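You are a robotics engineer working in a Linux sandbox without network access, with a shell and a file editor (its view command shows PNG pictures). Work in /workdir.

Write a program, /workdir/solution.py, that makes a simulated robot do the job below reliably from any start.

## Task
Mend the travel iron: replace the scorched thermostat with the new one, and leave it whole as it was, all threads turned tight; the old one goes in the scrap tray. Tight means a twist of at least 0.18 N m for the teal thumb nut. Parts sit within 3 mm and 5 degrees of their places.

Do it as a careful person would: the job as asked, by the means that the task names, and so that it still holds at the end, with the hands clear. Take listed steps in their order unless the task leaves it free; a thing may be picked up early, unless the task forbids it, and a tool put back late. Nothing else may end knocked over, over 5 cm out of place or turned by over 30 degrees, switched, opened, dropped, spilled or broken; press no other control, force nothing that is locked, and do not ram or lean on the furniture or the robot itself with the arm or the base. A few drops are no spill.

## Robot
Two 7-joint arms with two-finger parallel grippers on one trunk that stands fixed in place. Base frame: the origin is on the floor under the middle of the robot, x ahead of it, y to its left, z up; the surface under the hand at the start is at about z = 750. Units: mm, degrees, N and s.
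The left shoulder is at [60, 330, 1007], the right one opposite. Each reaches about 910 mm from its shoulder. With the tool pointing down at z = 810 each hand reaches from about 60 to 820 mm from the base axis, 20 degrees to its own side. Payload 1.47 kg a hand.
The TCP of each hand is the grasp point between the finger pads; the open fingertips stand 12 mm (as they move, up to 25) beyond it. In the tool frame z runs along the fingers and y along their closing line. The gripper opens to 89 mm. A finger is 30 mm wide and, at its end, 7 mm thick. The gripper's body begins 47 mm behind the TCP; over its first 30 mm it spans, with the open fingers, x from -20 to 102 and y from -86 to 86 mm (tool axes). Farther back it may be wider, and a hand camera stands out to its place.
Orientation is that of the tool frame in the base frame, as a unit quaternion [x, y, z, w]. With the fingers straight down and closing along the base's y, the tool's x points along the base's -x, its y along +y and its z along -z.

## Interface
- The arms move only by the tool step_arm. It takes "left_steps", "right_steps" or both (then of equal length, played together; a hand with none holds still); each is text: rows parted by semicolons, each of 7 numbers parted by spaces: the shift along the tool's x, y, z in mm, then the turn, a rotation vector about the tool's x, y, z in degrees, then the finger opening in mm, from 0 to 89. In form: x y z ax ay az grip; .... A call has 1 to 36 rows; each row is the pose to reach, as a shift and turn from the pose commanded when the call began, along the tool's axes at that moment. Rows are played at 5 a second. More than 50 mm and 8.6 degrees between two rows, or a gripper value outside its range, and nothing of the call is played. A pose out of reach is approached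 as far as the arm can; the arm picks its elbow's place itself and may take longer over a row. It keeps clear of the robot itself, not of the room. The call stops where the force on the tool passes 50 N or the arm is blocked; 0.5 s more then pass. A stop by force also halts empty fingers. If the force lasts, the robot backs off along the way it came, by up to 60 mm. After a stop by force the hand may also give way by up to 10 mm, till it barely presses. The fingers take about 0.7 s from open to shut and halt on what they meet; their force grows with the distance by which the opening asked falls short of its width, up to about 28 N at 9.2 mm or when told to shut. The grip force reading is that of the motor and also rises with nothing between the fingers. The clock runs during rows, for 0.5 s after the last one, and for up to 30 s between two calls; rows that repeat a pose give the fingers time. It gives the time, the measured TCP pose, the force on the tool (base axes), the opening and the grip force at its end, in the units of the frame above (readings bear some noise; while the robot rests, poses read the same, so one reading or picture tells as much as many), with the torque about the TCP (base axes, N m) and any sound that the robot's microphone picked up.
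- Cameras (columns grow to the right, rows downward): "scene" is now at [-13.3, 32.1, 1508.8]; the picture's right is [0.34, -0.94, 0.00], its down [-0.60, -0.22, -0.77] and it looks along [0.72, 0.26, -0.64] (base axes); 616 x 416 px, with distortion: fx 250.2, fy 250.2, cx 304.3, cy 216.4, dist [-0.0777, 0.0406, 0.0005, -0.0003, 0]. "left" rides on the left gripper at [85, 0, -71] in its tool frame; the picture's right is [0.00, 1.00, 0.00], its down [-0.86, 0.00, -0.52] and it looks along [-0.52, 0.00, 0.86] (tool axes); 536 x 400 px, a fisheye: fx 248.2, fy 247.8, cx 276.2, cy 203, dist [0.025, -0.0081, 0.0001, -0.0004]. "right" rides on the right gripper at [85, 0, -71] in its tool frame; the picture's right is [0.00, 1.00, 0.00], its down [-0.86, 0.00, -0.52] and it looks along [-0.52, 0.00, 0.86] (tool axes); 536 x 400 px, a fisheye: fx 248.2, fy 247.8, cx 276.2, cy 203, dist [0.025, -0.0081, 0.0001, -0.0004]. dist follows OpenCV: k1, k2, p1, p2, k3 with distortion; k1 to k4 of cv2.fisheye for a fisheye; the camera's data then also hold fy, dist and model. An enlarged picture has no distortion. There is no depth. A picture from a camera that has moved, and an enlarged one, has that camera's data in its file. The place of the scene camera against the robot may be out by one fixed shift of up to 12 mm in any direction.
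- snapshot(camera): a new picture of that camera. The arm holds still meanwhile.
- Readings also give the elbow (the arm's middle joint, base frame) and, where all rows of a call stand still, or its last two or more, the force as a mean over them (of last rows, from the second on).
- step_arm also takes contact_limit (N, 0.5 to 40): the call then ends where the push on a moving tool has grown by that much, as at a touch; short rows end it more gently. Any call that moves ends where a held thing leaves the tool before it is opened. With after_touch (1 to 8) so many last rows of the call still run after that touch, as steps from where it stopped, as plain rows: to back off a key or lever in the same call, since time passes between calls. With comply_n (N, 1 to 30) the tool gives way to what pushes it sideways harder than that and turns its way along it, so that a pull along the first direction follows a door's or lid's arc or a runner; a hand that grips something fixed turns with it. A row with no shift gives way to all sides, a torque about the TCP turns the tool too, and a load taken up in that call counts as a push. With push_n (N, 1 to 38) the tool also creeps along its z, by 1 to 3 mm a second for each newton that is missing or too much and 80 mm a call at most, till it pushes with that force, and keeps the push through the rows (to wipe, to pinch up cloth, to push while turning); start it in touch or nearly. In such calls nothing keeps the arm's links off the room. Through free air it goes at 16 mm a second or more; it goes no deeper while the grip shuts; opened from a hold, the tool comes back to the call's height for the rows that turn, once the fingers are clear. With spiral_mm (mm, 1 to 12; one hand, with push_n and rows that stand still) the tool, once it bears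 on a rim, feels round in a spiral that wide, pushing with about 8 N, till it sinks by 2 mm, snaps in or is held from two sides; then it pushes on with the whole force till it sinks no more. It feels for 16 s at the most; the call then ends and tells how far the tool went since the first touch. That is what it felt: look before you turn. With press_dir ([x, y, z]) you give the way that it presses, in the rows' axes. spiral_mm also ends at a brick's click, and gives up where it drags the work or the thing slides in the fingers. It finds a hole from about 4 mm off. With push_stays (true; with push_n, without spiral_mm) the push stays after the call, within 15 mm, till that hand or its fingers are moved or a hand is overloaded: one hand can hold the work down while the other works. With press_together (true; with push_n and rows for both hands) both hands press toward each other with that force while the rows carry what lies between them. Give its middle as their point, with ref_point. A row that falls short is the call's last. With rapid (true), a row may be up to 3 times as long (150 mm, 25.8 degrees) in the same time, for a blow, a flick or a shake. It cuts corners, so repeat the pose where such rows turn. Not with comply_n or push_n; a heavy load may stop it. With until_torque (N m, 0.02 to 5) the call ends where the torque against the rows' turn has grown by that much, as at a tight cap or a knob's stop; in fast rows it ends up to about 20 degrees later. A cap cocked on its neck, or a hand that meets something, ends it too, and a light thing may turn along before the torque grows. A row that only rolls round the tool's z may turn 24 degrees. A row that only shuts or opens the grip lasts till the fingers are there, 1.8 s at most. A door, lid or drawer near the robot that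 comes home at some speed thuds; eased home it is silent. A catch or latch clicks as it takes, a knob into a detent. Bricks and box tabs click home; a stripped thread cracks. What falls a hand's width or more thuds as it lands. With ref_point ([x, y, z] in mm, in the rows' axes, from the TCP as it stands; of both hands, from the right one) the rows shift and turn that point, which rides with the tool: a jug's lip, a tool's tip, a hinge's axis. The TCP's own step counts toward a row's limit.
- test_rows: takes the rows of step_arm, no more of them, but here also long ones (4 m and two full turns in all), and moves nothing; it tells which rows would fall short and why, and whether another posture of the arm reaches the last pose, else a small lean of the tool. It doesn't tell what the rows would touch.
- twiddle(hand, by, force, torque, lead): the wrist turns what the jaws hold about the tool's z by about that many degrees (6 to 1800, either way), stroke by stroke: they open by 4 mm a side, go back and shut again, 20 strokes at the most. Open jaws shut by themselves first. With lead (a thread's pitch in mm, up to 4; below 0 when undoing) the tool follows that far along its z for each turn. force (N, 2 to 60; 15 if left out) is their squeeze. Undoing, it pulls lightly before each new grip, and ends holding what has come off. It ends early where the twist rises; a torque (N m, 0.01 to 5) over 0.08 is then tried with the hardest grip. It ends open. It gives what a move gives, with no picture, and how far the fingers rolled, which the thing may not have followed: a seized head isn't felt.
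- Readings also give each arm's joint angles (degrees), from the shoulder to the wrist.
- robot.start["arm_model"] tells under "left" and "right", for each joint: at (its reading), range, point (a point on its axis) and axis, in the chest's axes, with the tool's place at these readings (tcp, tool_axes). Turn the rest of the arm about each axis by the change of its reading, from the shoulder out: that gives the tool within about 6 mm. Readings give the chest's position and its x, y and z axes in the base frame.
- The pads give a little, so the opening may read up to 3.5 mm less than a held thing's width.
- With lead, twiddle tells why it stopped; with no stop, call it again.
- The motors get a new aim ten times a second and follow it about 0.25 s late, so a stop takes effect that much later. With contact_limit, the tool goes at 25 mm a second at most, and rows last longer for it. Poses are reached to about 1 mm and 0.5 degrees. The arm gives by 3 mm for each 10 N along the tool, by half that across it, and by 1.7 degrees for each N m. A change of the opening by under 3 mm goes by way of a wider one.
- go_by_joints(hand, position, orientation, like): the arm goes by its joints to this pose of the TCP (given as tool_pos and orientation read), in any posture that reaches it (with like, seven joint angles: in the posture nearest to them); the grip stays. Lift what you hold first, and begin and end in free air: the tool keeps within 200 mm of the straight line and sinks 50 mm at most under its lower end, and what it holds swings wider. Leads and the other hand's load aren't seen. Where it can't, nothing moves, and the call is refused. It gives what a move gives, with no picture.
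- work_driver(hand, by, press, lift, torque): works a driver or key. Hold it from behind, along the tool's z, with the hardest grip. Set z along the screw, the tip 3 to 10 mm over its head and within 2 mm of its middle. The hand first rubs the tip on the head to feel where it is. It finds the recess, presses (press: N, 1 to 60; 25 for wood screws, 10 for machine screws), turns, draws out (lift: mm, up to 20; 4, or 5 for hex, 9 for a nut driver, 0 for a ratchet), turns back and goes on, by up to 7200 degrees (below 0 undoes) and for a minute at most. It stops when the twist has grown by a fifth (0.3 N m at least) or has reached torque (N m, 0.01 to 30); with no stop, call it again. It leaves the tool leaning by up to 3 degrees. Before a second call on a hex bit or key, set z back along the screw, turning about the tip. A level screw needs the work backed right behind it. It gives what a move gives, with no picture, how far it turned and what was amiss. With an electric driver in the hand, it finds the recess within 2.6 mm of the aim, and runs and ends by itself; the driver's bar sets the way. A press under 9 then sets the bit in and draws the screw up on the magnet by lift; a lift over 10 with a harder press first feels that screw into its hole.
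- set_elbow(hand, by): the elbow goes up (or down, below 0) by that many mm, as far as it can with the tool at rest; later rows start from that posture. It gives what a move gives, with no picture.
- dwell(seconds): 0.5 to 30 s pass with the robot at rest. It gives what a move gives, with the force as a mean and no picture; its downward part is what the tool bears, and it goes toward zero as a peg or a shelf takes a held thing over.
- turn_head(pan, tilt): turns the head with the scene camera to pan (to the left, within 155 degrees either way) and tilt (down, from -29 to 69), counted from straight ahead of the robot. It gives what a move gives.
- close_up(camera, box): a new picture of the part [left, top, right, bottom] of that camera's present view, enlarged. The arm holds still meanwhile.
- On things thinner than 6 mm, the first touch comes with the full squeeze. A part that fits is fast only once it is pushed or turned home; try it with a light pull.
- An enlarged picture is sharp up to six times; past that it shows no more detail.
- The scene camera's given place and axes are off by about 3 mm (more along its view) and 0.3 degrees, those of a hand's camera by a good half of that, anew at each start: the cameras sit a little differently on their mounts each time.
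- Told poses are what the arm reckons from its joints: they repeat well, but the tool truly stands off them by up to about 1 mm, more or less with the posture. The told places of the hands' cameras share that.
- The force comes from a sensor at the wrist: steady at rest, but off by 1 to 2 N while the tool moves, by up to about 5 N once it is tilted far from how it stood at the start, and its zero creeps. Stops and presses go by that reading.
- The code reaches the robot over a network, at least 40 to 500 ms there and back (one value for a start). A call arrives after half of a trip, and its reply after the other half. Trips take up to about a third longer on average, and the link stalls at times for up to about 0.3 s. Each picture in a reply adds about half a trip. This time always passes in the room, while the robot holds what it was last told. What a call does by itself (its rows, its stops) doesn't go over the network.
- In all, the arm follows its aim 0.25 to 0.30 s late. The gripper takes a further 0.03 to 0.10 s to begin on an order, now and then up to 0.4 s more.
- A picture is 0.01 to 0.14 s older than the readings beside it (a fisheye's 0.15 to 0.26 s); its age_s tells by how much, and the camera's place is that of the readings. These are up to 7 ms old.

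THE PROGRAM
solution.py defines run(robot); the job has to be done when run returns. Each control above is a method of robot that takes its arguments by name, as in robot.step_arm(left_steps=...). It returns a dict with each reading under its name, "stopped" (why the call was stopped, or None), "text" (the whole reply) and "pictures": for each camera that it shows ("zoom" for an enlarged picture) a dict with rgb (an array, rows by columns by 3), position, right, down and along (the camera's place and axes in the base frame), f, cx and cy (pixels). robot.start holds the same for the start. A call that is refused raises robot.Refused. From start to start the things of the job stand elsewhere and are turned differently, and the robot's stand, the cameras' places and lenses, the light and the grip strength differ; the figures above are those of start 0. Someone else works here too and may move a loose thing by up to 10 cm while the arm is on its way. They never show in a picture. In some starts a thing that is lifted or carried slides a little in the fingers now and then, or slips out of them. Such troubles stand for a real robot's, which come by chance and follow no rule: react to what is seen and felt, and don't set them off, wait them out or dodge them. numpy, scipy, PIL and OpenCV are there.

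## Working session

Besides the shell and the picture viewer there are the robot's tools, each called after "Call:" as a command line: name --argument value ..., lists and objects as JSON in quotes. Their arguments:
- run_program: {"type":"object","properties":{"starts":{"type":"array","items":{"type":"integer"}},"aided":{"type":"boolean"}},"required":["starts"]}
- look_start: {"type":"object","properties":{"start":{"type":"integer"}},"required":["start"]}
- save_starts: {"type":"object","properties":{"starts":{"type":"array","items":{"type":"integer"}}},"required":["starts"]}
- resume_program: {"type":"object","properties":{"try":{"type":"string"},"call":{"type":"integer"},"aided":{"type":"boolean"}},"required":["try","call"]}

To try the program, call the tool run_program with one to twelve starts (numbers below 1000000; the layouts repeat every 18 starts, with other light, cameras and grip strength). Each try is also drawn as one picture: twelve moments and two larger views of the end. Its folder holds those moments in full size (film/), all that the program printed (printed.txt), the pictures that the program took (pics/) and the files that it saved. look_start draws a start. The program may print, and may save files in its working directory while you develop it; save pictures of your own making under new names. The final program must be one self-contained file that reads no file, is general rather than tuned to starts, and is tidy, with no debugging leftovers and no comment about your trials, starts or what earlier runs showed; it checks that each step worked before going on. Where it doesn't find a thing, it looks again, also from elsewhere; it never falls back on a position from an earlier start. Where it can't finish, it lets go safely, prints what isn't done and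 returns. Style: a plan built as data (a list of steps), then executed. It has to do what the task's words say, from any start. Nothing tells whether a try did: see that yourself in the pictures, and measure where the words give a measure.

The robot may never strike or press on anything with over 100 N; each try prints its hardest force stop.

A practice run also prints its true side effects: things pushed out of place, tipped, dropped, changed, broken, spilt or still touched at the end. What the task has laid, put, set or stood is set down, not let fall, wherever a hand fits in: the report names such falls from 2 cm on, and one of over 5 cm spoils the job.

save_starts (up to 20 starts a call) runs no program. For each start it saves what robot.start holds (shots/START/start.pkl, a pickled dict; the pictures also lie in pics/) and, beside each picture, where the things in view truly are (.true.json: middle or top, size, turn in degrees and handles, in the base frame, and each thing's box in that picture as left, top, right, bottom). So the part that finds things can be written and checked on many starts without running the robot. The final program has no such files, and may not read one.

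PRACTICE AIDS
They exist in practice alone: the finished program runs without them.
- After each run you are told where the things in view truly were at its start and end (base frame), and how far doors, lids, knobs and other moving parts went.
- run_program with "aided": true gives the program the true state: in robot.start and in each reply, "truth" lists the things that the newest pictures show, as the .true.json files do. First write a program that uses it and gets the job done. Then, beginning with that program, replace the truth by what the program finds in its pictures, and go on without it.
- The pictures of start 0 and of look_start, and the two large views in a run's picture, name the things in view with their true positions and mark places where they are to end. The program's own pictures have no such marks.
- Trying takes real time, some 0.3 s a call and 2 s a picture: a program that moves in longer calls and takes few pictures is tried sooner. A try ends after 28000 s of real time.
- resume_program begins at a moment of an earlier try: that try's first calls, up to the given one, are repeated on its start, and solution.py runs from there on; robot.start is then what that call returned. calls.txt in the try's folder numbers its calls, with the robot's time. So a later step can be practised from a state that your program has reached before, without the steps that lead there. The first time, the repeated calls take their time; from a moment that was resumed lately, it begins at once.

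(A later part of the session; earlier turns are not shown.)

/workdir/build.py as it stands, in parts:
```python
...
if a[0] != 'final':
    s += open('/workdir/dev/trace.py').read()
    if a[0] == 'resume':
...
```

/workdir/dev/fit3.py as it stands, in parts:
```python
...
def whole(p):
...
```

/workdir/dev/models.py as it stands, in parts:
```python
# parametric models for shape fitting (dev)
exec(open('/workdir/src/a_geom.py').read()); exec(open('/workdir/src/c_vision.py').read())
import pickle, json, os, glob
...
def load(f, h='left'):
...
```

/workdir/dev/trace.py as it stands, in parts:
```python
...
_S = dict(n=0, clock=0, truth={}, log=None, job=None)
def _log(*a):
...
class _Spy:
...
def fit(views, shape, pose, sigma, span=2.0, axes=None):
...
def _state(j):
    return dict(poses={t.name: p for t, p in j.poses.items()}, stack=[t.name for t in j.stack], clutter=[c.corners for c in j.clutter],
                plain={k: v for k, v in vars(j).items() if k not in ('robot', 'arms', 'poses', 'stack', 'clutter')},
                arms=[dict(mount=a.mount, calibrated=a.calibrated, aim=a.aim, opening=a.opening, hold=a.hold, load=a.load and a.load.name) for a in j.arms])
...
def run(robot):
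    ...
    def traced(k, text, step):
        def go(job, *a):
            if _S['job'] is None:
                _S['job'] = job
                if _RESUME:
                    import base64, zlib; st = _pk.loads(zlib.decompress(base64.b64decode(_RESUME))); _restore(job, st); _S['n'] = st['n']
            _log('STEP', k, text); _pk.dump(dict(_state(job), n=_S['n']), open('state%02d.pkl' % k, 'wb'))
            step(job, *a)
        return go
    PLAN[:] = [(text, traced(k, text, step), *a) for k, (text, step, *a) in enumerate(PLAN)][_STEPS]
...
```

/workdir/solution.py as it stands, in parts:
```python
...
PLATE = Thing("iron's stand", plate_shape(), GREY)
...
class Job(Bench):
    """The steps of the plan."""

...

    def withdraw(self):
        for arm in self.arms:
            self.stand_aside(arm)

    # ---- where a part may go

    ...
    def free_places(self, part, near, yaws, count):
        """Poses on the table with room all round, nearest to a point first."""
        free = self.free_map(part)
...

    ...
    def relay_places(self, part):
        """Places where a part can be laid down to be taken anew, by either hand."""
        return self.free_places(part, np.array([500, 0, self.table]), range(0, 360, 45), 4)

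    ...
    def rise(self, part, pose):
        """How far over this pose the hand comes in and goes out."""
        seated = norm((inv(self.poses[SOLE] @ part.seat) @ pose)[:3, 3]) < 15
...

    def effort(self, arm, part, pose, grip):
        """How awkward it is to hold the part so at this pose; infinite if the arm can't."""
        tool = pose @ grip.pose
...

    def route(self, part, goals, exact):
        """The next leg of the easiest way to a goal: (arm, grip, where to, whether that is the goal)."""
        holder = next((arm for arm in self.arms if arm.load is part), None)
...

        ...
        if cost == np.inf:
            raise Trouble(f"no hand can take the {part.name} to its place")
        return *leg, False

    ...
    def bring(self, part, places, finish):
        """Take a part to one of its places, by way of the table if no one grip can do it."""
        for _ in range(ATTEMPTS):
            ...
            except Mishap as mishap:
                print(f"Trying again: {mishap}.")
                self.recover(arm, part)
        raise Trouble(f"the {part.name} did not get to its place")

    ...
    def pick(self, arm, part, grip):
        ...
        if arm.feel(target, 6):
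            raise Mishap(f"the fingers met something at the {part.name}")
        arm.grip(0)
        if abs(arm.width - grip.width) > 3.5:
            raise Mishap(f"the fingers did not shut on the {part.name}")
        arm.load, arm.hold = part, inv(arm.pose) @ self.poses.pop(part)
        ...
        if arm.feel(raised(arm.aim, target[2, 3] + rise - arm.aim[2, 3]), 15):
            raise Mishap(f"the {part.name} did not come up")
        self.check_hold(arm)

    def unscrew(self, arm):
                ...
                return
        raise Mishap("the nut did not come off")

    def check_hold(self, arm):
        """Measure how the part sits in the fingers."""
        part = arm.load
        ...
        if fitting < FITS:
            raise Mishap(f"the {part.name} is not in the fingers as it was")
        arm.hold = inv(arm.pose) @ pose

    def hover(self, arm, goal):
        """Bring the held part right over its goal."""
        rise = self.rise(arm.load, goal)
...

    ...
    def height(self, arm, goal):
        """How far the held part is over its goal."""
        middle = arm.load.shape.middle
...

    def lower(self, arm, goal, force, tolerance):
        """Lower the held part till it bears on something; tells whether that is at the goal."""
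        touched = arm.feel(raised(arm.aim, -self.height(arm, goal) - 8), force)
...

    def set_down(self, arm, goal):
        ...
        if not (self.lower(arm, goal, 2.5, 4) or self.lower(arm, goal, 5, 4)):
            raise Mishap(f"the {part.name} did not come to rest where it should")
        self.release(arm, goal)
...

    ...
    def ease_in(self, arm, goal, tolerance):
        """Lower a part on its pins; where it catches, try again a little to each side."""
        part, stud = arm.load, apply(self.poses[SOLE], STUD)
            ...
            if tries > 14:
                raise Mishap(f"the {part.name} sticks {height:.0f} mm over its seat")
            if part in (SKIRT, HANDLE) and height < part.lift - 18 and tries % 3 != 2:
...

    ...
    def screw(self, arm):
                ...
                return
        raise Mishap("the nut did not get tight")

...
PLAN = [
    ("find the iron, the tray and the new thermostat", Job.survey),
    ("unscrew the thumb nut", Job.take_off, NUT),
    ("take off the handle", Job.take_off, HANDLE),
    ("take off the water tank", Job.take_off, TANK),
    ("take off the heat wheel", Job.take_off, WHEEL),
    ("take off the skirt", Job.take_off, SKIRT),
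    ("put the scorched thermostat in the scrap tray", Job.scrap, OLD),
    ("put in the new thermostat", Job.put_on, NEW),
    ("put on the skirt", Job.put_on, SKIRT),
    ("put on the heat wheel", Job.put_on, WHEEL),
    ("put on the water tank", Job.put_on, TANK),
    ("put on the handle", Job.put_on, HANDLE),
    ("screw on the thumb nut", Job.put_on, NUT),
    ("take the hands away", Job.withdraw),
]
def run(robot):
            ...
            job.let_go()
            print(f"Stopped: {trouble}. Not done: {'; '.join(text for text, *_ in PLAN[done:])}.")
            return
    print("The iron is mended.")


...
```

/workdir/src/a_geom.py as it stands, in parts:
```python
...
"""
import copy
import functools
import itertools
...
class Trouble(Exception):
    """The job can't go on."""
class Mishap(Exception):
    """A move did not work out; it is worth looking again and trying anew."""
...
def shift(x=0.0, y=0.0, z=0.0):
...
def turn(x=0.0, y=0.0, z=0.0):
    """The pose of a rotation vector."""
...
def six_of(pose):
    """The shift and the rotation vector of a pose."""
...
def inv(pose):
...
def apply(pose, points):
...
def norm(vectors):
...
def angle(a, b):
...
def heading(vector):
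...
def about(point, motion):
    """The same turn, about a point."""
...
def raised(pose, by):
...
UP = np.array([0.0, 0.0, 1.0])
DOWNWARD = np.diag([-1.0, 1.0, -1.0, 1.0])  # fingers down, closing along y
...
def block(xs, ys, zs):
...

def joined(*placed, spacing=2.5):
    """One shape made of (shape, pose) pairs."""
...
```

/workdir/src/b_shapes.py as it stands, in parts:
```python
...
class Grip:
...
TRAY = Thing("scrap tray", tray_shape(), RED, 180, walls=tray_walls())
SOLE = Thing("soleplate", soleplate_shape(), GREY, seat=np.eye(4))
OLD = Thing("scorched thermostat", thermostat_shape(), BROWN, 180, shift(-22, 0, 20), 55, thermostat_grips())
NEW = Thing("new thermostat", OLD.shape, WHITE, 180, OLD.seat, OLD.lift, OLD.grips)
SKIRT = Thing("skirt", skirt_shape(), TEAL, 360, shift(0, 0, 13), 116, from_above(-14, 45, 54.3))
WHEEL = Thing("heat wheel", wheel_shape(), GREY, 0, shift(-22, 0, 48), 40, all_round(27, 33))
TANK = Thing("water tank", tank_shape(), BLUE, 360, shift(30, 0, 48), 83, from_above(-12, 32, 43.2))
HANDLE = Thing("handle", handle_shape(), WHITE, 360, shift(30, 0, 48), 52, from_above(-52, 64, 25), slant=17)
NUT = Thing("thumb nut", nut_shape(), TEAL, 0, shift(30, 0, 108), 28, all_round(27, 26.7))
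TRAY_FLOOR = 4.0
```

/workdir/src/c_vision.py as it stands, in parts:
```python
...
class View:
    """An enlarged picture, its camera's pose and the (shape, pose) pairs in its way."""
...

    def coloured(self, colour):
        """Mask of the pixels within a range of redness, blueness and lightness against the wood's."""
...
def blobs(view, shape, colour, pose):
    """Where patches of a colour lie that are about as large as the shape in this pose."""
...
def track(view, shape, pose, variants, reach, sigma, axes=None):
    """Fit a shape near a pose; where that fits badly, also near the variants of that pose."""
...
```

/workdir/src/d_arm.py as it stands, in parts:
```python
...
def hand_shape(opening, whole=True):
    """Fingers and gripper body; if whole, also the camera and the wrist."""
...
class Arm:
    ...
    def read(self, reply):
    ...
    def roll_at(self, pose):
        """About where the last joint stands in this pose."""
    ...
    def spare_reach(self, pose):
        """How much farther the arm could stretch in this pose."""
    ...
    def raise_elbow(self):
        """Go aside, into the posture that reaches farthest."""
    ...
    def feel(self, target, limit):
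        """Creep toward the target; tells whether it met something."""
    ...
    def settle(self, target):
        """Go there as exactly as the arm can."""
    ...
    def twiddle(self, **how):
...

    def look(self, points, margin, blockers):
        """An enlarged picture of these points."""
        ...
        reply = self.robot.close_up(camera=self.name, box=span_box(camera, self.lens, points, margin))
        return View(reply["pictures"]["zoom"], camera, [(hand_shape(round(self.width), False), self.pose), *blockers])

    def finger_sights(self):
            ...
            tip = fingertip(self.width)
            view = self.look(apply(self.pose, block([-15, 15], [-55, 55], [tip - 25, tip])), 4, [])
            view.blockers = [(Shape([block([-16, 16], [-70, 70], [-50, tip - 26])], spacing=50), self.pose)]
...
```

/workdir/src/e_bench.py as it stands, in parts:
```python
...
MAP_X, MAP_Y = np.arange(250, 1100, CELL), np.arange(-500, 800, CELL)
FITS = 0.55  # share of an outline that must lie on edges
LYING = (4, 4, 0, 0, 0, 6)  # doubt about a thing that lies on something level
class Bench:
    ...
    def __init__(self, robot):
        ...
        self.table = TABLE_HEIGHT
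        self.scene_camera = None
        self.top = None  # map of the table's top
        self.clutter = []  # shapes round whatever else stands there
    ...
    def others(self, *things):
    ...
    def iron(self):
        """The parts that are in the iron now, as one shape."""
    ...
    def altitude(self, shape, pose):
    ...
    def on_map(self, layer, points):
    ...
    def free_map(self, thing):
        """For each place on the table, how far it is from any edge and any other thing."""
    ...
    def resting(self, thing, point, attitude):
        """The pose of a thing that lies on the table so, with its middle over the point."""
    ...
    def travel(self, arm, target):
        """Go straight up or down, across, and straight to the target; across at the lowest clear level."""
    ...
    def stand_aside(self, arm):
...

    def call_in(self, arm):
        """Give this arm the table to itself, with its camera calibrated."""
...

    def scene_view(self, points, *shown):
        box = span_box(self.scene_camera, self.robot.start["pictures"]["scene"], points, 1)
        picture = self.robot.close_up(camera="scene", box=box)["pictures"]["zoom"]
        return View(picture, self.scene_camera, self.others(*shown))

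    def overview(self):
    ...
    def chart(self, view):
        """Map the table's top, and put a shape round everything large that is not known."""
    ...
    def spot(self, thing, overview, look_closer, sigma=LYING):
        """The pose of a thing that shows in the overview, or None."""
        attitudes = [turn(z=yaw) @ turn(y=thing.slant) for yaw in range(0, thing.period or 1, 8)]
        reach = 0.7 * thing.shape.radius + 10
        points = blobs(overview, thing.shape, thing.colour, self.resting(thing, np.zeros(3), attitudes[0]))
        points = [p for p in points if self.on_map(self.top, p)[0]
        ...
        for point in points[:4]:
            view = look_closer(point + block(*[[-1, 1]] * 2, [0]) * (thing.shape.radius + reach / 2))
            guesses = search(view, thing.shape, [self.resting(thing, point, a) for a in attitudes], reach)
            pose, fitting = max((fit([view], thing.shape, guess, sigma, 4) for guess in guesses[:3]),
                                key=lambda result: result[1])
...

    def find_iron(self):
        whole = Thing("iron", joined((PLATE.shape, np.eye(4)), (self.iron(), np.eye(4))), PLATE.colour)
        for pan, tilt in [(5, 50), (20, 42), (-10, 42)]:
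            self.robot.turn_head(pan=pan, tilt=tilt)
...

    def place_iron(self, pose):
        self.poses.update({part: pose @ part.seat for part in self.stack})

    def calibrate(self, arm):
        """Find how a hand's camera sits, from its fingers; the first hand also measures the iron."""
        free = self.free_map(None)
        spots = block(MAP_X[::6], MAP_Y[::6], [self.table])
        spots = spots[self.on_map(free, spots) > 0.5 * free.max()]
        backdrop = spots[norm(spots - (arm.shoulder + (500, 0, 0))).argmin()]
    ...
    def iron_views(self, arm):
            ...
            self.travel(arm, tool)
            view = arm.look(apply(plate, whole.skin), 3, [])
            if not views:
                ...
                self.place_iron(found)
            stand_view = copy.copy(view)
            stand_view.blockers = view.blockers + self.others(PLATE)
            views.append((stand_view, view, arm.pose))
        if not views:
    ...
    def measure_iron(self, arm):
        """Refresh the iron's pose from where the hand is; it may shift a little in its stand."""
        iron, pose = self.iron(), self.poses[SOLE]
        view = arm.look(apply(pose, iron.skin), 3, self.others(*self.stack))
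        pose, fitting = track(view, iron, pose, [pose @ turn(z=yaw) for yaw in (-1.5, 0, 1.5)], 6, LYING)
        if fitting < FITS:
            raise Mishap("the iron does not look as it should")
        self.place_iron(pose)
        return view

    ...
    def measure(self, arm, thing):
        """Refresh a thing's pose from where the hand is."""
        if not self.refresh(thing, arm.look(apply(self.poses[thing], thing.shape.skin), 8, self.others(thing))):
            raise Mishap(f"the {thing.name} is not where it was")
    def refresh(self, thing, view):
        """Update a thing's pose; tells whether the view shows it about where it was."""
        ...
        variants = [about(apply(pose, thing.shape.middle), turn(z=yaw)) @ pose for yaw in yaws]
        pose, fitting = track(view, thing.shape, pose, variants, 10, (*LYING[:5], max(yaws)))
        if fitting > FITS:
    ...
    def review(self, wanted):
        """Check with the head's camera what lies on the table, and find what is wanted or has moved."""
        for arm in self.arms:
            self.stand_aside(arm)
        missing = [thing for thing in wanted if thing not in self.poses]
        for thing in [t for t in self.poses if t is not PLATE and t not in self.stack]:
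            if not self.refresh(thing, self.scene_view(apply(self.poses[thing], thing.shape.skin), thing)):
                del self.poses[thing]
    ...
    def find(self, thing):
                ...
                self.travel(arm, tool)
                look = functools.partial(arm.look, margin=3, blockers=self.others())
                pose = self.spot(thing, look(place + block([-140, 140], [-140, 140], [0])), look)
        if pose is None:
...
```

```bash
cd /workdir && cat > src/f_job.py <<'E'


# ---------------------------------------------------------------- the job

ATTEMPTS = 8  # at one step
SLACK = 14  # by how much the fingers open wider than a part
HOVER = 60  # how far over the table things are carried, at least
PITCH = 1.0  # of the nut's thread
THREAD = 6.5  # how far over its seat the nut meets the thread
STUD = (30, 0, 119)  # its tip, in the iron's frame
TIGHT = 0.3  # N m


class Job(Bench):
    """The steps of the plan."""

    def __init__(self, robot):
        super().__init__(robot)
        self.tried = collections.Counter()  # the grips taken in this step
        self.home = None  # where the iron stood at first

    def perform(self, step, *parts):
        """Do one step; after a mishap, see how things stand and try anew."""
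        self.tried.clear()
        for attempt in range(ATTEMPTS):
            try:
                if attempt:
                    self.recover(*parts)
                return step(self, *parts)
            except Mishap as mishap:
                print(f"Trying again: {mishap}.")
        raise Trouble("it went wrong too often")

    def survey(self):
        for arm in self.arms:
            arm.raise_elbow()
        self.find_iron()
        self.call_in(self.arms[0])
        self.home = self.poses[SOLE]

    def find_supplies(self):
        self.review([TRAY, NEW])
        self.withdraw()
        self.chart(self.overview())

    def take_off(self, part):
        self.bring(part, self.parking_places, self.set_down)

    def scrap(self, part):
        self.bring(part, self.tray_places, self.set_in_tray)

    def put_on(self, part):
        self.bring(part, self.seats, self.insert)

    def straighten(self):
        """Slide the iron back, if the work has shifted it in its stand."""
        arm, _ = self.inspect()
        if norm((self.home - self.poses[SOLE])[:3, 3]) > 1.5:
            grip = HANDLE.grips[0]
            self.grasp(arm, HANDLE, grip)
            arm.feel(self.home @ HANDLE.seat @ grip.pose, 12)
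            arm.grip(grip.width + SLACK)
            self.inspect()

    # ---- where a part may go

    def seats(self, part):
        return [self.poses[SOLE] @ part.seat @ turn(z=yaw) for yaw in range(0, 360, part.period or 360)]

    def tray_places(self, part):
        return [self.poses[TRAY] @ shift(x, 0, TRAY_FLOOR) @ turn(z=yaw)
                for x in (0, -15, 15) for yaw in range(0, 360, 30)]

    def free_places(self, part, near, attitudes, count):
        """Poses on the table with room all round, nearest to a point first."""
        free = self.free_map(part)
        spots = block(MAP_X[::4], MAP_Y[::4], [self.table])
        spots = spots[self.on_map(free, spots) > 50]
        places, taken = [], []
        for spot in spots[np.argsort(norm(spots - near))]:
            if any(norm(spot - other) < 50 for other in taken):
                continue
            poses = [self.resting(part, spot, attitude) for attitude in attitudes]
            if all(self.on_map(free, apply(pose, part.shape.skin)).min() > 42 for pose in poses):
                places += poses
                taken.append(spot)
                if len(taken) == count:
                    break
        return places

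    def parking_places(self, part):
        sole = self.poses[SOLE]
        attitude = turn(z=heading(sole[:3, 0])) @ turn(y=part.slant)
        return self.free_places(part, sole[:3, 3] + (-70, 230, 0), [attitude], 6)

    def relay_places(self, part):
        """Places where a part can be laid down to be taken anew, by either hand."""
        attitudes = [turn(z=yaw) @ turn(y=part.slant) for yaw in range(0, 360, 45)]
        return self.free_places(part, np.array([500, 0, self.table]), attitudes, 4)

    # ---- choosing hand and grip

    def rise(self, part, pose):
        """How far over this pose the hand comes in and goes out."""
        seated = norm((inv(self.poses[SOLE] @ part.seat) @ pose)[:3, 3]) < 15
        return part.lift if seated else HOVER

    def effort(self, arm, part, pose, grip):
        """How awkward it is to hold the part so at this pose; infinite if the arm can't."""
        tool = pose @ grip.pose
        above = raised(tool, self.rise(part, pose))
        spare = min(arm.spare_reach(tool), arm.spare_reach(above))
        if spare < -2 or abs(arm.roll_at(tool)) > 155:
            return np.inf
        hand, shut = hand_shape(round(grip.width + SLACK)), hand_shape(round(grip.width))
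        if self.altitude(shut, tool) < 0:
            return np.inf
        room = min(self.room(shut, tool, part), self.room(hand, tool, part), self.room(hand, above, part))
        if room < 0:
            return np.inf
        usual = self.poses[SOLE] @ DOWNWARD
        return (angle(tool[:3, 2], -UP) / 15 + 10 / (2 + room) + 20 / (5 + spare)
                + angle(tool[:3, 0], usual[:3, 0]) / 180 + self.arms.index(arm))

    def route(self, part, goals, exact):
        """The next leg of the easiest way to a goal: (arm, grip, where to, whether that is the goal)."""
        holder = next((arm for arm in self.arms if arm.load is part), None)
        grasps = list(itertools.product(self.arms, part.grips))
        if holder:
            firsts = [(0.0, holder, Grip(inv(holder.hold), holder.width, self.holds_exactly(holder)))]
        else:
            firsts = [(self.effort(arm, part, self.poses[part], grip) + self.tried[grip] ** 2 / 3, arm, grip)
                      for arm, grip in grasps if grip.exact or part not in self.stack]

        def legs(starts, ends, must_be_exact):
            return [(cost + self.effort(arm, part, end, grip) + 0.02 * k, arm, grip, end)
                    for cost, arm, grip in starts if cost < np.inf and grip.exact >= must_be_exact
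                    for k, end in enumerate(ends)]

        def easiest(options):
            return min(options, key=lambda option: option[0], default=(np.inf,))

        cost, *leg = easiest(legs(firsts, goals, exact))
        if cost < np.inf:
            return *leg, True
        lasts = [easiest(legs([(0.0, arm, grip)], goals, exact))[:3] for arm, grip in grasps]
        lasts = [last for last in lasts if last[0] < np.inf]
        options = []
        for place in self.relay_places(part):
            onward = min((cost + self.effort(arm, part, place, grip) for cost, arm, grip in lasts), default=np.inf)
            if onward < np.inf:
                options += legs([(cost + onward, arm, grip) for cost, arm, grip in firsts], [place], False)
        cost, *leg = easiest(options)
        if cost == np.inf:
            raise Mishap(f"no hand can take the {part.name} to its place")
        return *leg, False

    def holds_exactly(self, arm):
        errors = [six_of(arm.hold @ grip.pose) for grip in arm.load.grips if grip.exact]
        return any(norm(e[:3]) < 8 and norm(e[3:5]) < 8 and abs(e[5]) < 20 for e in errors)

    def bring(self, part, places, finish):
        """Take a part to one of its places, by way of the table if no one grip can do it."""
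        for _ in range(ATTEMPTS):
            arm, grip, goal, last = self.route(part, places(part), finish == self.insert)
            self.call_in(arm)
            if not arm.load:
                self.pick(arm, part, grip)
            if last:
                return finish(arm, goal)
            self.set_down(arm, goal)
        raise Mishap(f"the {part.name} did not get to its place")

    # ---- after a mishap

    def recover(self, *parts):
        """Get the hands free and clear, and see how things stand."""
        self.let_go()
        if self.home is not None:
            for part in parts:
                self.seek_in_iron(part)
            self.review(parts)

    def let_go(self):
        """Put down whatever the hands hold, and lift them clear."""
        for arm in self.arms:
            if arm.load and arm.width > 10 and self.back_off(arm):
                self.lay_aside(arm)
            arm.load = None
            arm.grip(max(arm.opening, arm.width + SLACK * (arm.opening == 0)))
            self.back_off(arm)

    def back_off(self, arm):
        """Go straight up, as far as is needed and in reach; tells whether the way was free."""
        needed = self.table + 175 - arm.aim[2, 3]
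        ups = [raised(arm.aim, by) for by in np.arange(needed, 0, -3)]
        up = next((up for up in ups if arm.spare_reach(up) > -2), None)
        return up is None or not arm.feel(up, 15)

    def lay_aside(self, arm):
        """Lower the held part on a free spot, however it sits in the fingers."""
        part, tool = arm.load, arm.aim
        spots = block(MAP_X[::4], MAP_Y[::4], [self.table])
        spots = spots[self.on_map(self.free_map(part), spots) > part.shape.radius + 40]
        for spot in spots[np.argsort(norm(spots - tool[:3, 3]) + norm(spots - arm.shoulder) / 2)]:
            low = shift(*spot - tool[:3, 3]) @ tool
            low = raised(low, -self.altitude(hand_shape(round(arm.width)), low))
            above = raised(low, part.shape.radius + 20)
            if arm.spare_reach(above) > 10 and abs(arm.roll_at(above)) < 155:
                self.travel(arm, above)
                for force in (2.5, 5):
                    arm.feel(low, force)
                return
        raise Trouble(f"there is no room to put the {part.name} down")

    def seek_in_iron(self, part):
        """See whether a part that got away sits in the iron."""
        self.poses.pop(part, None)
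        self.stack = [other for other in self.stack if other is not part]
        _, view = self.inspect()
        self.poses[part] = self.poses[SOLE] @ part.seat
        if self.refresh(part, view):
            self.stack.append(part)
        else:
            del self.poses[part]

    # ---- handling

    def grasp(self, arm, part, grip):
        rise = min(self.rise(part, self.poses[part]), HOVER)
        self.tried[grip] += 1
        arm.grip(grip.width + SLACK)
        self.travel(arm, raised(self.poses[part] @ grip.pose, rise))
        self.measure(arm, part)
        target = self.poses[part] @ grip.pose
        arm.settle(raised(target, rise))
        if arm.feel(target, 6):
            raise Mishap(f"the fingers met something at the {part.name}")
        arm.grip(0)
        if abs(arm.width - grip.width) > 3.5:
            raise Mishap(f"the fingers did not shut on the {part.name}")

    def pick(self, arm, part, grip):
        self.grasp(arm, part, grip)
        hold = inv(arm.pose) @ self.poses[part]
        clear = arm.aim[2, 3] + self.rise(part, self.poses[part])
        if part in self.stack:
            if part is NUT:
                self.unscrew(arm)
            self.stack.remove(part)
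        del self.poses[part]
        arm.load, arm.hold = part, hold
        if arm.feel(raised(arm.aim, clear - arm.aim[2, 3]), 15):
            raise Mishap(f"the {part.name} did not come up")
        self.check_hold(arm)

    def unscrew(self, arm):
        for _ in range(6):
            arm.twiddle(by=-1800, force=30, lead=-PITCH, torque=0.6)
            if arm.opening == 0:
                return
        raise Mishap("the nut did not come off")

    def check_hold(self, arm):
        """Measure how the part sits in the fingers."""
        part, yaw = arm.load, 2 * bool(arm.load.period)
        view = arm.look(apply(arm.pose @ arm.hold, part.shape.skin), 7, self.others())
        if arm.width < 10:
            raise Mishap(f"the {part.name} slipped out of the fingers")
        known = arm.pose @ arm.hold
        slid = [arm.pose @ shift(z=down) @ about((0, 0, 15), turn(y=pitch)) @ arm.hold
                for down in range(-3, 13, 3) for pitch in range(-40, 41, 4)]
        pose, fitting = track(view, part.shape, known, slid, 5, (3, 1, 1.5, 1, 4, yaw), arm.pose)
        if fitting < FITS:
            raise Mishap(f"the {part.name} is not in the fingers as it was")
        unslid, fitting_unslid = fit([view], part.shape, known, (1.5, 1, 0.2, 0.05, 0.05, yaw), 2.5, arm.pose)
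        if apart(part.shape, pose, unslid) < 2.2 and fitting_unslid > fitting - 0.08:
            pose = unslid
        arm.hold = inv(arm.pose) @ pose

    def hover(self, arm, goal):
        """Bring the held part right over its goal."""
        rise = self.rise(arm.load, goal)
        self.travel(arm, raised(goal @ inv(arm.hold), rise))
        self.check_hold(arm)
        arm.settle(raised(goal @ inv(arm.hold), rise))

    def release(self, arm, pose):
        part, arm.load = arm.load, None
        self.poses[part] = pose
        arm.grip(arm.width + SLACK)
        arm.go(raised(arm.aim, min(self.rise(part, pose), HOVER)), 15)

    def height(self, arm, goal):
        """How far the held part is over its goal."""
        middle = arm.load.shape.middle
        return (apply(arm.pose @ arm.hold, middle) - apply(goal, middle))[2]

    def lower(self, arm, goal, force, tolerance):
        """Lower the held part till it bears on something; tells whether that is at the goal."""
        touched = arm.feel(raised(arm.aim, -self.height(arm, goal) - 8), force)
        if arm.width < 10 or self.height(arm, goal) > tolerance:
            self.check_hold(arm)
        return touched and self.height(arm, goal) <= tolerance

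    def set_down(self, arm, goal):
        part = arm.load
        self.hover(arm, goal)
        if not (self.lower(arm, goal, 2.5, 4) or self.lower(arm, goal, 5, 4)):
            raise Mishap(f"the {part.name} did not come to rest where it should")
        self.release(arm, goal)
        self.measure(arm, part)

    def set_in_tray(self, arm, goal):
        in_tray = inv(self.poses[TRAY]) @ goal
        self.travel(arm, raised(goal @ inv(arm.hold), HOVER))
        self.measure(arm, TRAY)
        self.set_down(arm, self.poses[TRAY] @ in_tray)

    # ---- fitting

    def insert(self, arm, goal):
        part = arm.load
        self.hover(arm, goal)
        self.ease_in(arm, goal, 2.8 + THREAD * (part is NUT))
        self.stack.append(part)
        if part is NUT:
            self.screw(arm, goal)
        else:
            self.release(arm, goal)
        _, view = self.inspect()
        seat = self.poses[part]
        if not self.refresh(part, view):
            raise Mishap(f"the {part.name} does not show in its place")
        error = six_of(inv(seat) @ self.poses[part])
        if norm(error[:3]) > 2.5 or abs(error[5]) > 3.5:
            raise Mishap(f"the {part.name} does not sit right")

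    def ease_in(self, arm, goal, tolerance):
        """Lower a part on its pins; where it catches, try again a little to each side."""
        part, stud = arm.load, apply(self.poses[SOLE], STUD)
        lowest, tries = np.inf, 0
        while not self.lower(arm, goal, 6 if tries else 3.5, tolerance):
            height = self.height(arm, goal)
            lowest, tries = (height, 1) if height < lowest - 2 else (lowest, tries + 1)
            if tries == 1:
                continue
            if tries > 14:
                raise Mishap(f"the {part.name} sticks {height:.0f} mm over its seat")
            if part in (SKIRT, HANDLE) and height < part.lift - 18 and tries % 3 != 2:
                nudged = about(stud, turn(z=0.6 * (tries // 3) * (-1) ** (tries % 3))) @ goal
            else:
                nudged = shift(*apply(turn(z=137.5 * tries), (0.7 * np.sqrt(tries - 2), 0, 0))) @ goal
            arm.feel(raised(nudged @ inv(arm.hold), height + 3), 12)

    def screw(self, arm, goal):
        """Run the held nut down, and see that it is tight at two tries in a row."""
        arm.load, self.poses[NUT] = None, goal
        upright = min((goal @ grip.pose for grip in NUT.grips if grip.exact),
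                      key=lambda tool: angle(tool[:3, 0], arm.aim[:3, 0]))
        tight = []
        for _ in range(12):
            stopped = arm.twiddle(by=360, force=30, lead=PITCH, torque=TIGHT)["stopped"]
            tight.append("torque asked for" in (stopped or ""))
            if tight[-2:] == [True, True]:
                break
            arm.feel(raised(upright, 2), 10)
        else:
            raise Mishap("the nut did not get tight")
        if len(tight) < THREAD / PITCH - 1:
            raise Mishap("the nut got stuck on its way down")

    def inspect(self):
        """Measure the iron from above; gives the arm that did it and its picture."""
        post = self.poses[SOLE] @ shift(*STUD) @ shift(z=51) @ DOWNWARD
        arm = max(self.arms, key=lambda arm: min(arm.spare_reach(post), 0))
        self.call_in(arm)
        self.travel(arm, post)
        arm.grip(89)
        return arm, self.measure_iron(arm)


PLAN = [
    ("find the iron", Job.survey),
    ("find the scrap tray and the new thermostat", Job.find_supplies),
    ("unscrew the thumb nut", Job.take_off, NUT),
    ("take off the handle", Job.take_off, HANDLE),
    ("take off the water tank", Job.take_off, TANK),
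    ("take off the heat wheel", Job.take_off, WHEEL),
    ("take off the skirt", Job.take_off, SKIRT),
    ("put the scorched thermostat in the scrap tray", Job.scrap, OLD),
    ("measure the empty soleplate", Job.inspect),
    ("put in the new thermostat", Job.put_on, NEW),
    ("put on the skirt", Job.put_on, SKIRT),
    ("put on the heat wheel", Job.put_on, WHEEL),
    ("put on the water tank", Job.put_on, TANK),
    ("put on the handle", Job.put_on, HANDLE),
    ("screw on the thumb nut", Job.put_on, NUT),
    ("leave the iron where it stood", Job.straighten),
    ("take the hands away", Job.withdraw),
]


def run(robot):
    job = Job(robot)
    for done, (_, step, *parts) in enumerate(PLAN):
        try:
            job.perform(step, *parts)
        except (Trouble, robot.Refused) as trouble:
            with contextlib.suppress(Trouble, Mishap, robot.Refused):
                job.let_go()
            print(f"Stopped: {trouble}. Not done: {'; '.join(text for text, *_ in PLAN[done:])}.")
            return
    print("The iron is mended.")
E
python - <<'P'
p='/workdir/src/a_geom.py'; s=open(p).read()
s=s.replace("import copy\n","import collections\nimport contextlib\nimport copy\n")
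s=s.replace('''def joined(''','''def apart(shape, pose_a, pose_b):
    """How far a shape's corners move from one pose to the other, at most."""
    return norm(apply(pose_a, shape.corners) - apply(pose_b, shape.corners)).max()


def joined(''')
s=s.rstrip('\n')+'\n'
open(p,'w').write(s)
p='/workdir/src/e_bench.py'; s=open(p).read()
s=s.replace('''    def call_in(self''','''    def withdraw(self):
        for arm in self.arms:
            self.stand_aside(arm)

    def call_in(self''')
s=s.replace('''moved."""
        for arm in self.arms:
            self.stand_aside(arm)
''','''moved."""
        self.withdraw()
''').replace('''iron."""
        for arm in self.arms:
            self.stand_aside(arm)
''','''iron."""
        self.withdraw()
''')
s=s.replace('''        self.place_iron(pose)
        return view''','''        self.place_iron(pose)
        return view''')
s=s.replace('''        if not self.refresh(thing, arm.look(apply(self.poses[thing], thing.shape.skin), 8, self.others(thing))):''','''        if not self.refresh(thing, arm.look(apply(self.poses[thing], thing.shape.skin), 8, self.others(thing))):''')
open(p,'w').write(s)
p='/workdir/dev/trace.py'; s=open(p).read()
s=s.replace("""_log('STEP', k, text); _pk.dump(dict(_state(job), n=_S['n']), open('state%02d.pkl' % k, 'wb'))""","""_log('STEP', k, text)
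            if _S.get('k') != k: _pk.dump(dict(_state(job), n=_S['n']), open('state%02d.pkl' % k, 'wb'))
            _S['k'] = k""")
s=s.replace("('robot', 'arms', 'poses', 'stack', 'clutter')","('robot', 'arms', 'poses', 'stack', 'clutter', 'tried')")
open(p,'w').write(s)
P
head -3 src/b_shapes.py | cat -A | cut -c1-50; python build.py dev
```

```text
$
$
# ------------------------------------------------
```

```bash
cd /workdir && python - <<'P'
def sub(p, *pairs):
    s=open(p).read()
    for a,b in pairs:
        assert s.count(a)==1, (p,a,s.count(a))
        s=s.replace(a,b)
    open(p,'w').write(s)
open('/workdir/dev/sub.py','w').write('''def sub(p, *pairs):
    p = '/workdir/' + p
    s=open(p).read()
    for a,b in pairs:
        assert s.count(a)==1, (p,a,s.count(a))
        s=s.replace(a,b)
    open(p,'w').write(s)
def between(p, a, b, new):
    p = '/workdir/' + p
    s=open(p).read(); i=s.index(a); j=s.index(b, i+1) if b else len(s)
    open(p,'w').write(s[:i]+new+s[j:])
''')
sub('src/c_vision.py',('''    def coloured(self''','''    def behind(self, blockers):
        """The same view with more things in its way."""
        view = copy.copy(self)
        view.blockers = self.blockers + blockers
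        return view

    def coloured(self'''))
sub('src/d_arm.py',('def look(self, points, margin, blockers):','def look(self, points, margin=3):'),(', self.pose), *blockers])',', self.pose)])'),('[tip - 25, tip])), 4, [])','[tip - 25, tip])), 4)'))
sub('src/e_bench.py',
('def scene_view(self, points, *shown):','def scene_view(self, points):'),
('return View(picture, self.scene_camera, self.others(*shown))','return View(picture, self.scene_camera)'),
('points = blobs(overview, thing.shape, thing.colour, self.resting(thing, np.zeros(3), attitudes[0]))','''points = blobs(overview.behind(self.others()), thing.shape, thing.colour,
                       self.resting(thing, np.zeros(3), attitudes[0]))'''),
('''(thing.shape.radius + reach / 2))
''','''(thing.shape.radius + reach / 2))
            view = view.behind(self.others())
'''),
('view = arm.look(apply(plate, whole.skin), 3, [])','view = arm.look(apply(plate, whole.skin))'),
('''            stand_view = copy.copy(view)
            stand_view.blockers = view.blockers + self.others(PLATE)
            views.append((stand_view, view, arm.pose))''','''            views.append((view.behind(self.others(PLATE)), view, arm.pose))'''),
('''        view = arm.look(apply(pose, iron.skin), 3, self.others(*self.stack))
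        pose, fitting = track(view, iron, pose, [pose @ turn(z=yaw) for yaw in (-1.5, 0, 1.5)], 6, LYING)''',
'''        view = arm.look(apply(pose, iron.skin))
        variants = [pose @ turn(z=yaw) for yaw in (-1.5, 0, 1.5)]
        pose, fitting = track(view.behind(self.others(*self.stack)), iron, pose, variants, 6, LYING)'''),
('''        self.place_iron(pose)
        return view
''','''        self.place_iron(pose)
'''),
('thing.shape.skin), 8, self.others(thing))):','thing.shape.skin), 8)):'),
('pose, fitting = track(view, thing.shape, pose, variants, 10,','pose, fitting = track(view.behind(self.others(thing)), thing.shape, pose, variants, 10,'),
('thing.shape.skin), thing)):','thing.shape.skin))):'),
('''                look = functools.partial(arm.look, margin=3, blockers=self.others())
                pose = self.spot(thing, look(place + block([-140, 140], [-140, 140], [0])), look)''',
'''                pose = self.spot(thing, arm.look(place + block([-140, 140], [-140, 140], [0])), arm.look)'''),
('attitudes = [turn(z=yaw) @ turn(y=thing.slant) for','attitudes = [turn(z=self.heading + yaw) @ turn(y=thing.slant) for'),
('''        self.scene_camera = None
''','''        self.heading = 0.0  # of the iron's nose
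        self.scene_camera = None
'''),
('''    def place_iron(self, pose):
''','''    def place_iron(self, pose):
        self.heading = heading(pose[:3, 0])
'''),
('''    def find_iron(self):
''','''    def find_iron(self):
        self.poses.clear()
'''),
)
sub('src/f_job.py',
('part.shape.skin), 7, self.others())','part.shape.skin), 7).behind(self.others())'),
('''        _, view = self.inspect()
        seat = self.poses[part]
        if not self.refresh(part, view):
            raise Mishap(f"the {part.name} does not show in its place")
''','''        arm = self.inspect()
        seat = self.poses[part]
        self.measure(arm, part)
'''),
('''        self.poses.pop(part, None)
        self.stack = [other for other in self.stack if other is not part]
        _, view = self.inspect()
        self.poses[part] = self.poses[SOLE] @ part.seat
        if self.refresh(part, view):
''','''        self.stack = [other for other in self.stack if other is not part]
        self.poses[part] = self.poses[SOLE] @ part.seat
        if self.refresh(part, self.go_over_iron().look(apply(self.poses[part], part.shape.skin), 8)):
'''),
('''            self.review(parts)
''','''            self.review(parts)
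            self.inspect()
'''),
('arm, _ = self.inspect()','arm = self.inspect()'),
('''    def inspect(self):
        """Measure the iron from above; gives the arm that did it and its picture."""
''','''    def go_over_iron(self):
        """Bring an open hand over the iron; gives its arm."""
'''),
('''        return arm, self.measure_iron(arm)
''','''        return arm

    def inspect(self):
        arm = self.go_over_iron()
        self.measure_iron(arm)
        return arm
'''),
('''        sole = self.poses[SOLE]
        attitude = turn(z=heading(sole[:3, 0])) @ turn(y=part.slant)
        return self.free_places(part, sole[:3, 3] + (-70, 230, 0), [attitude], 6)''','''        attitude = turn(z=self.heading) @ turn(y=part.slant)
        return self.free_places(part, self.poses[SOLE][:3, 3] + (-90, 230, 0), [attitude], 6)'''),
)
P
python build.py dev && cat > dev/lint.py <<'E'
import ast,sys,builtins,symtable
s=open('/workdir/solution.py').read()
t=symtable.symtable(s,'s','exec'); g={x.get_name() for x in t.get_symbols() if x.is_assigned() or x.is_imported() or x.is_namespace()}
used=set()
def walk(t):
    for x in t.get_symbols():
        if x.is_global() and x.is_referenced():
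            used.add(x.get_name())
            if x.get_name() not in g and not hasattr(builtins,x.get_name()): print('undefined',x.get_name(),'in',t.get_name())
    for c in t.get_children(): walk(c)
walk(t)
print('unused globals',[n for n in g-used if not n.startswith('_')])
tree=ast.parse(s)
defs={n.name for c in ast.walk(tree) if isinstance(c,ast.ClassDef) for n in c.body if isinstance(n,ast.FunctionDef)}
stored={n.attr for n in ast.walk(tree) if isinstance(n,ast.Attribute) and isinstance(n.ctx,ast.Store)}|{n.target.id for n in ast.walk(tree) if isinstance(n,ast.AnnAssign)}
loaded={n.attr for n in ast.walk(tree) if isinstance(n,ast.Attribute) and isinstance(n.ctx,ast.Load)}
print('unused attrs',[n for n in (defs|stored)-loaded if not n.startswith('_')])
print('unknown attrs',{n.attr for n in ast.walk(tree) if isinstance(n,ast.Attribute) and isinstance(n.value,ast.Name) and n.value.id in('self','arm','part','view','thing','grip','shape','job','Job')}-defs-stored)
print('long',[i+1 for i,l in enumerate(s.split('# =======')[0].split('\n')) if len(l)>120])
E
python dev/lint.py
```

```text
unused globals []
unused attrs ['best', 'torque']
unknown attrs set()
long []
```

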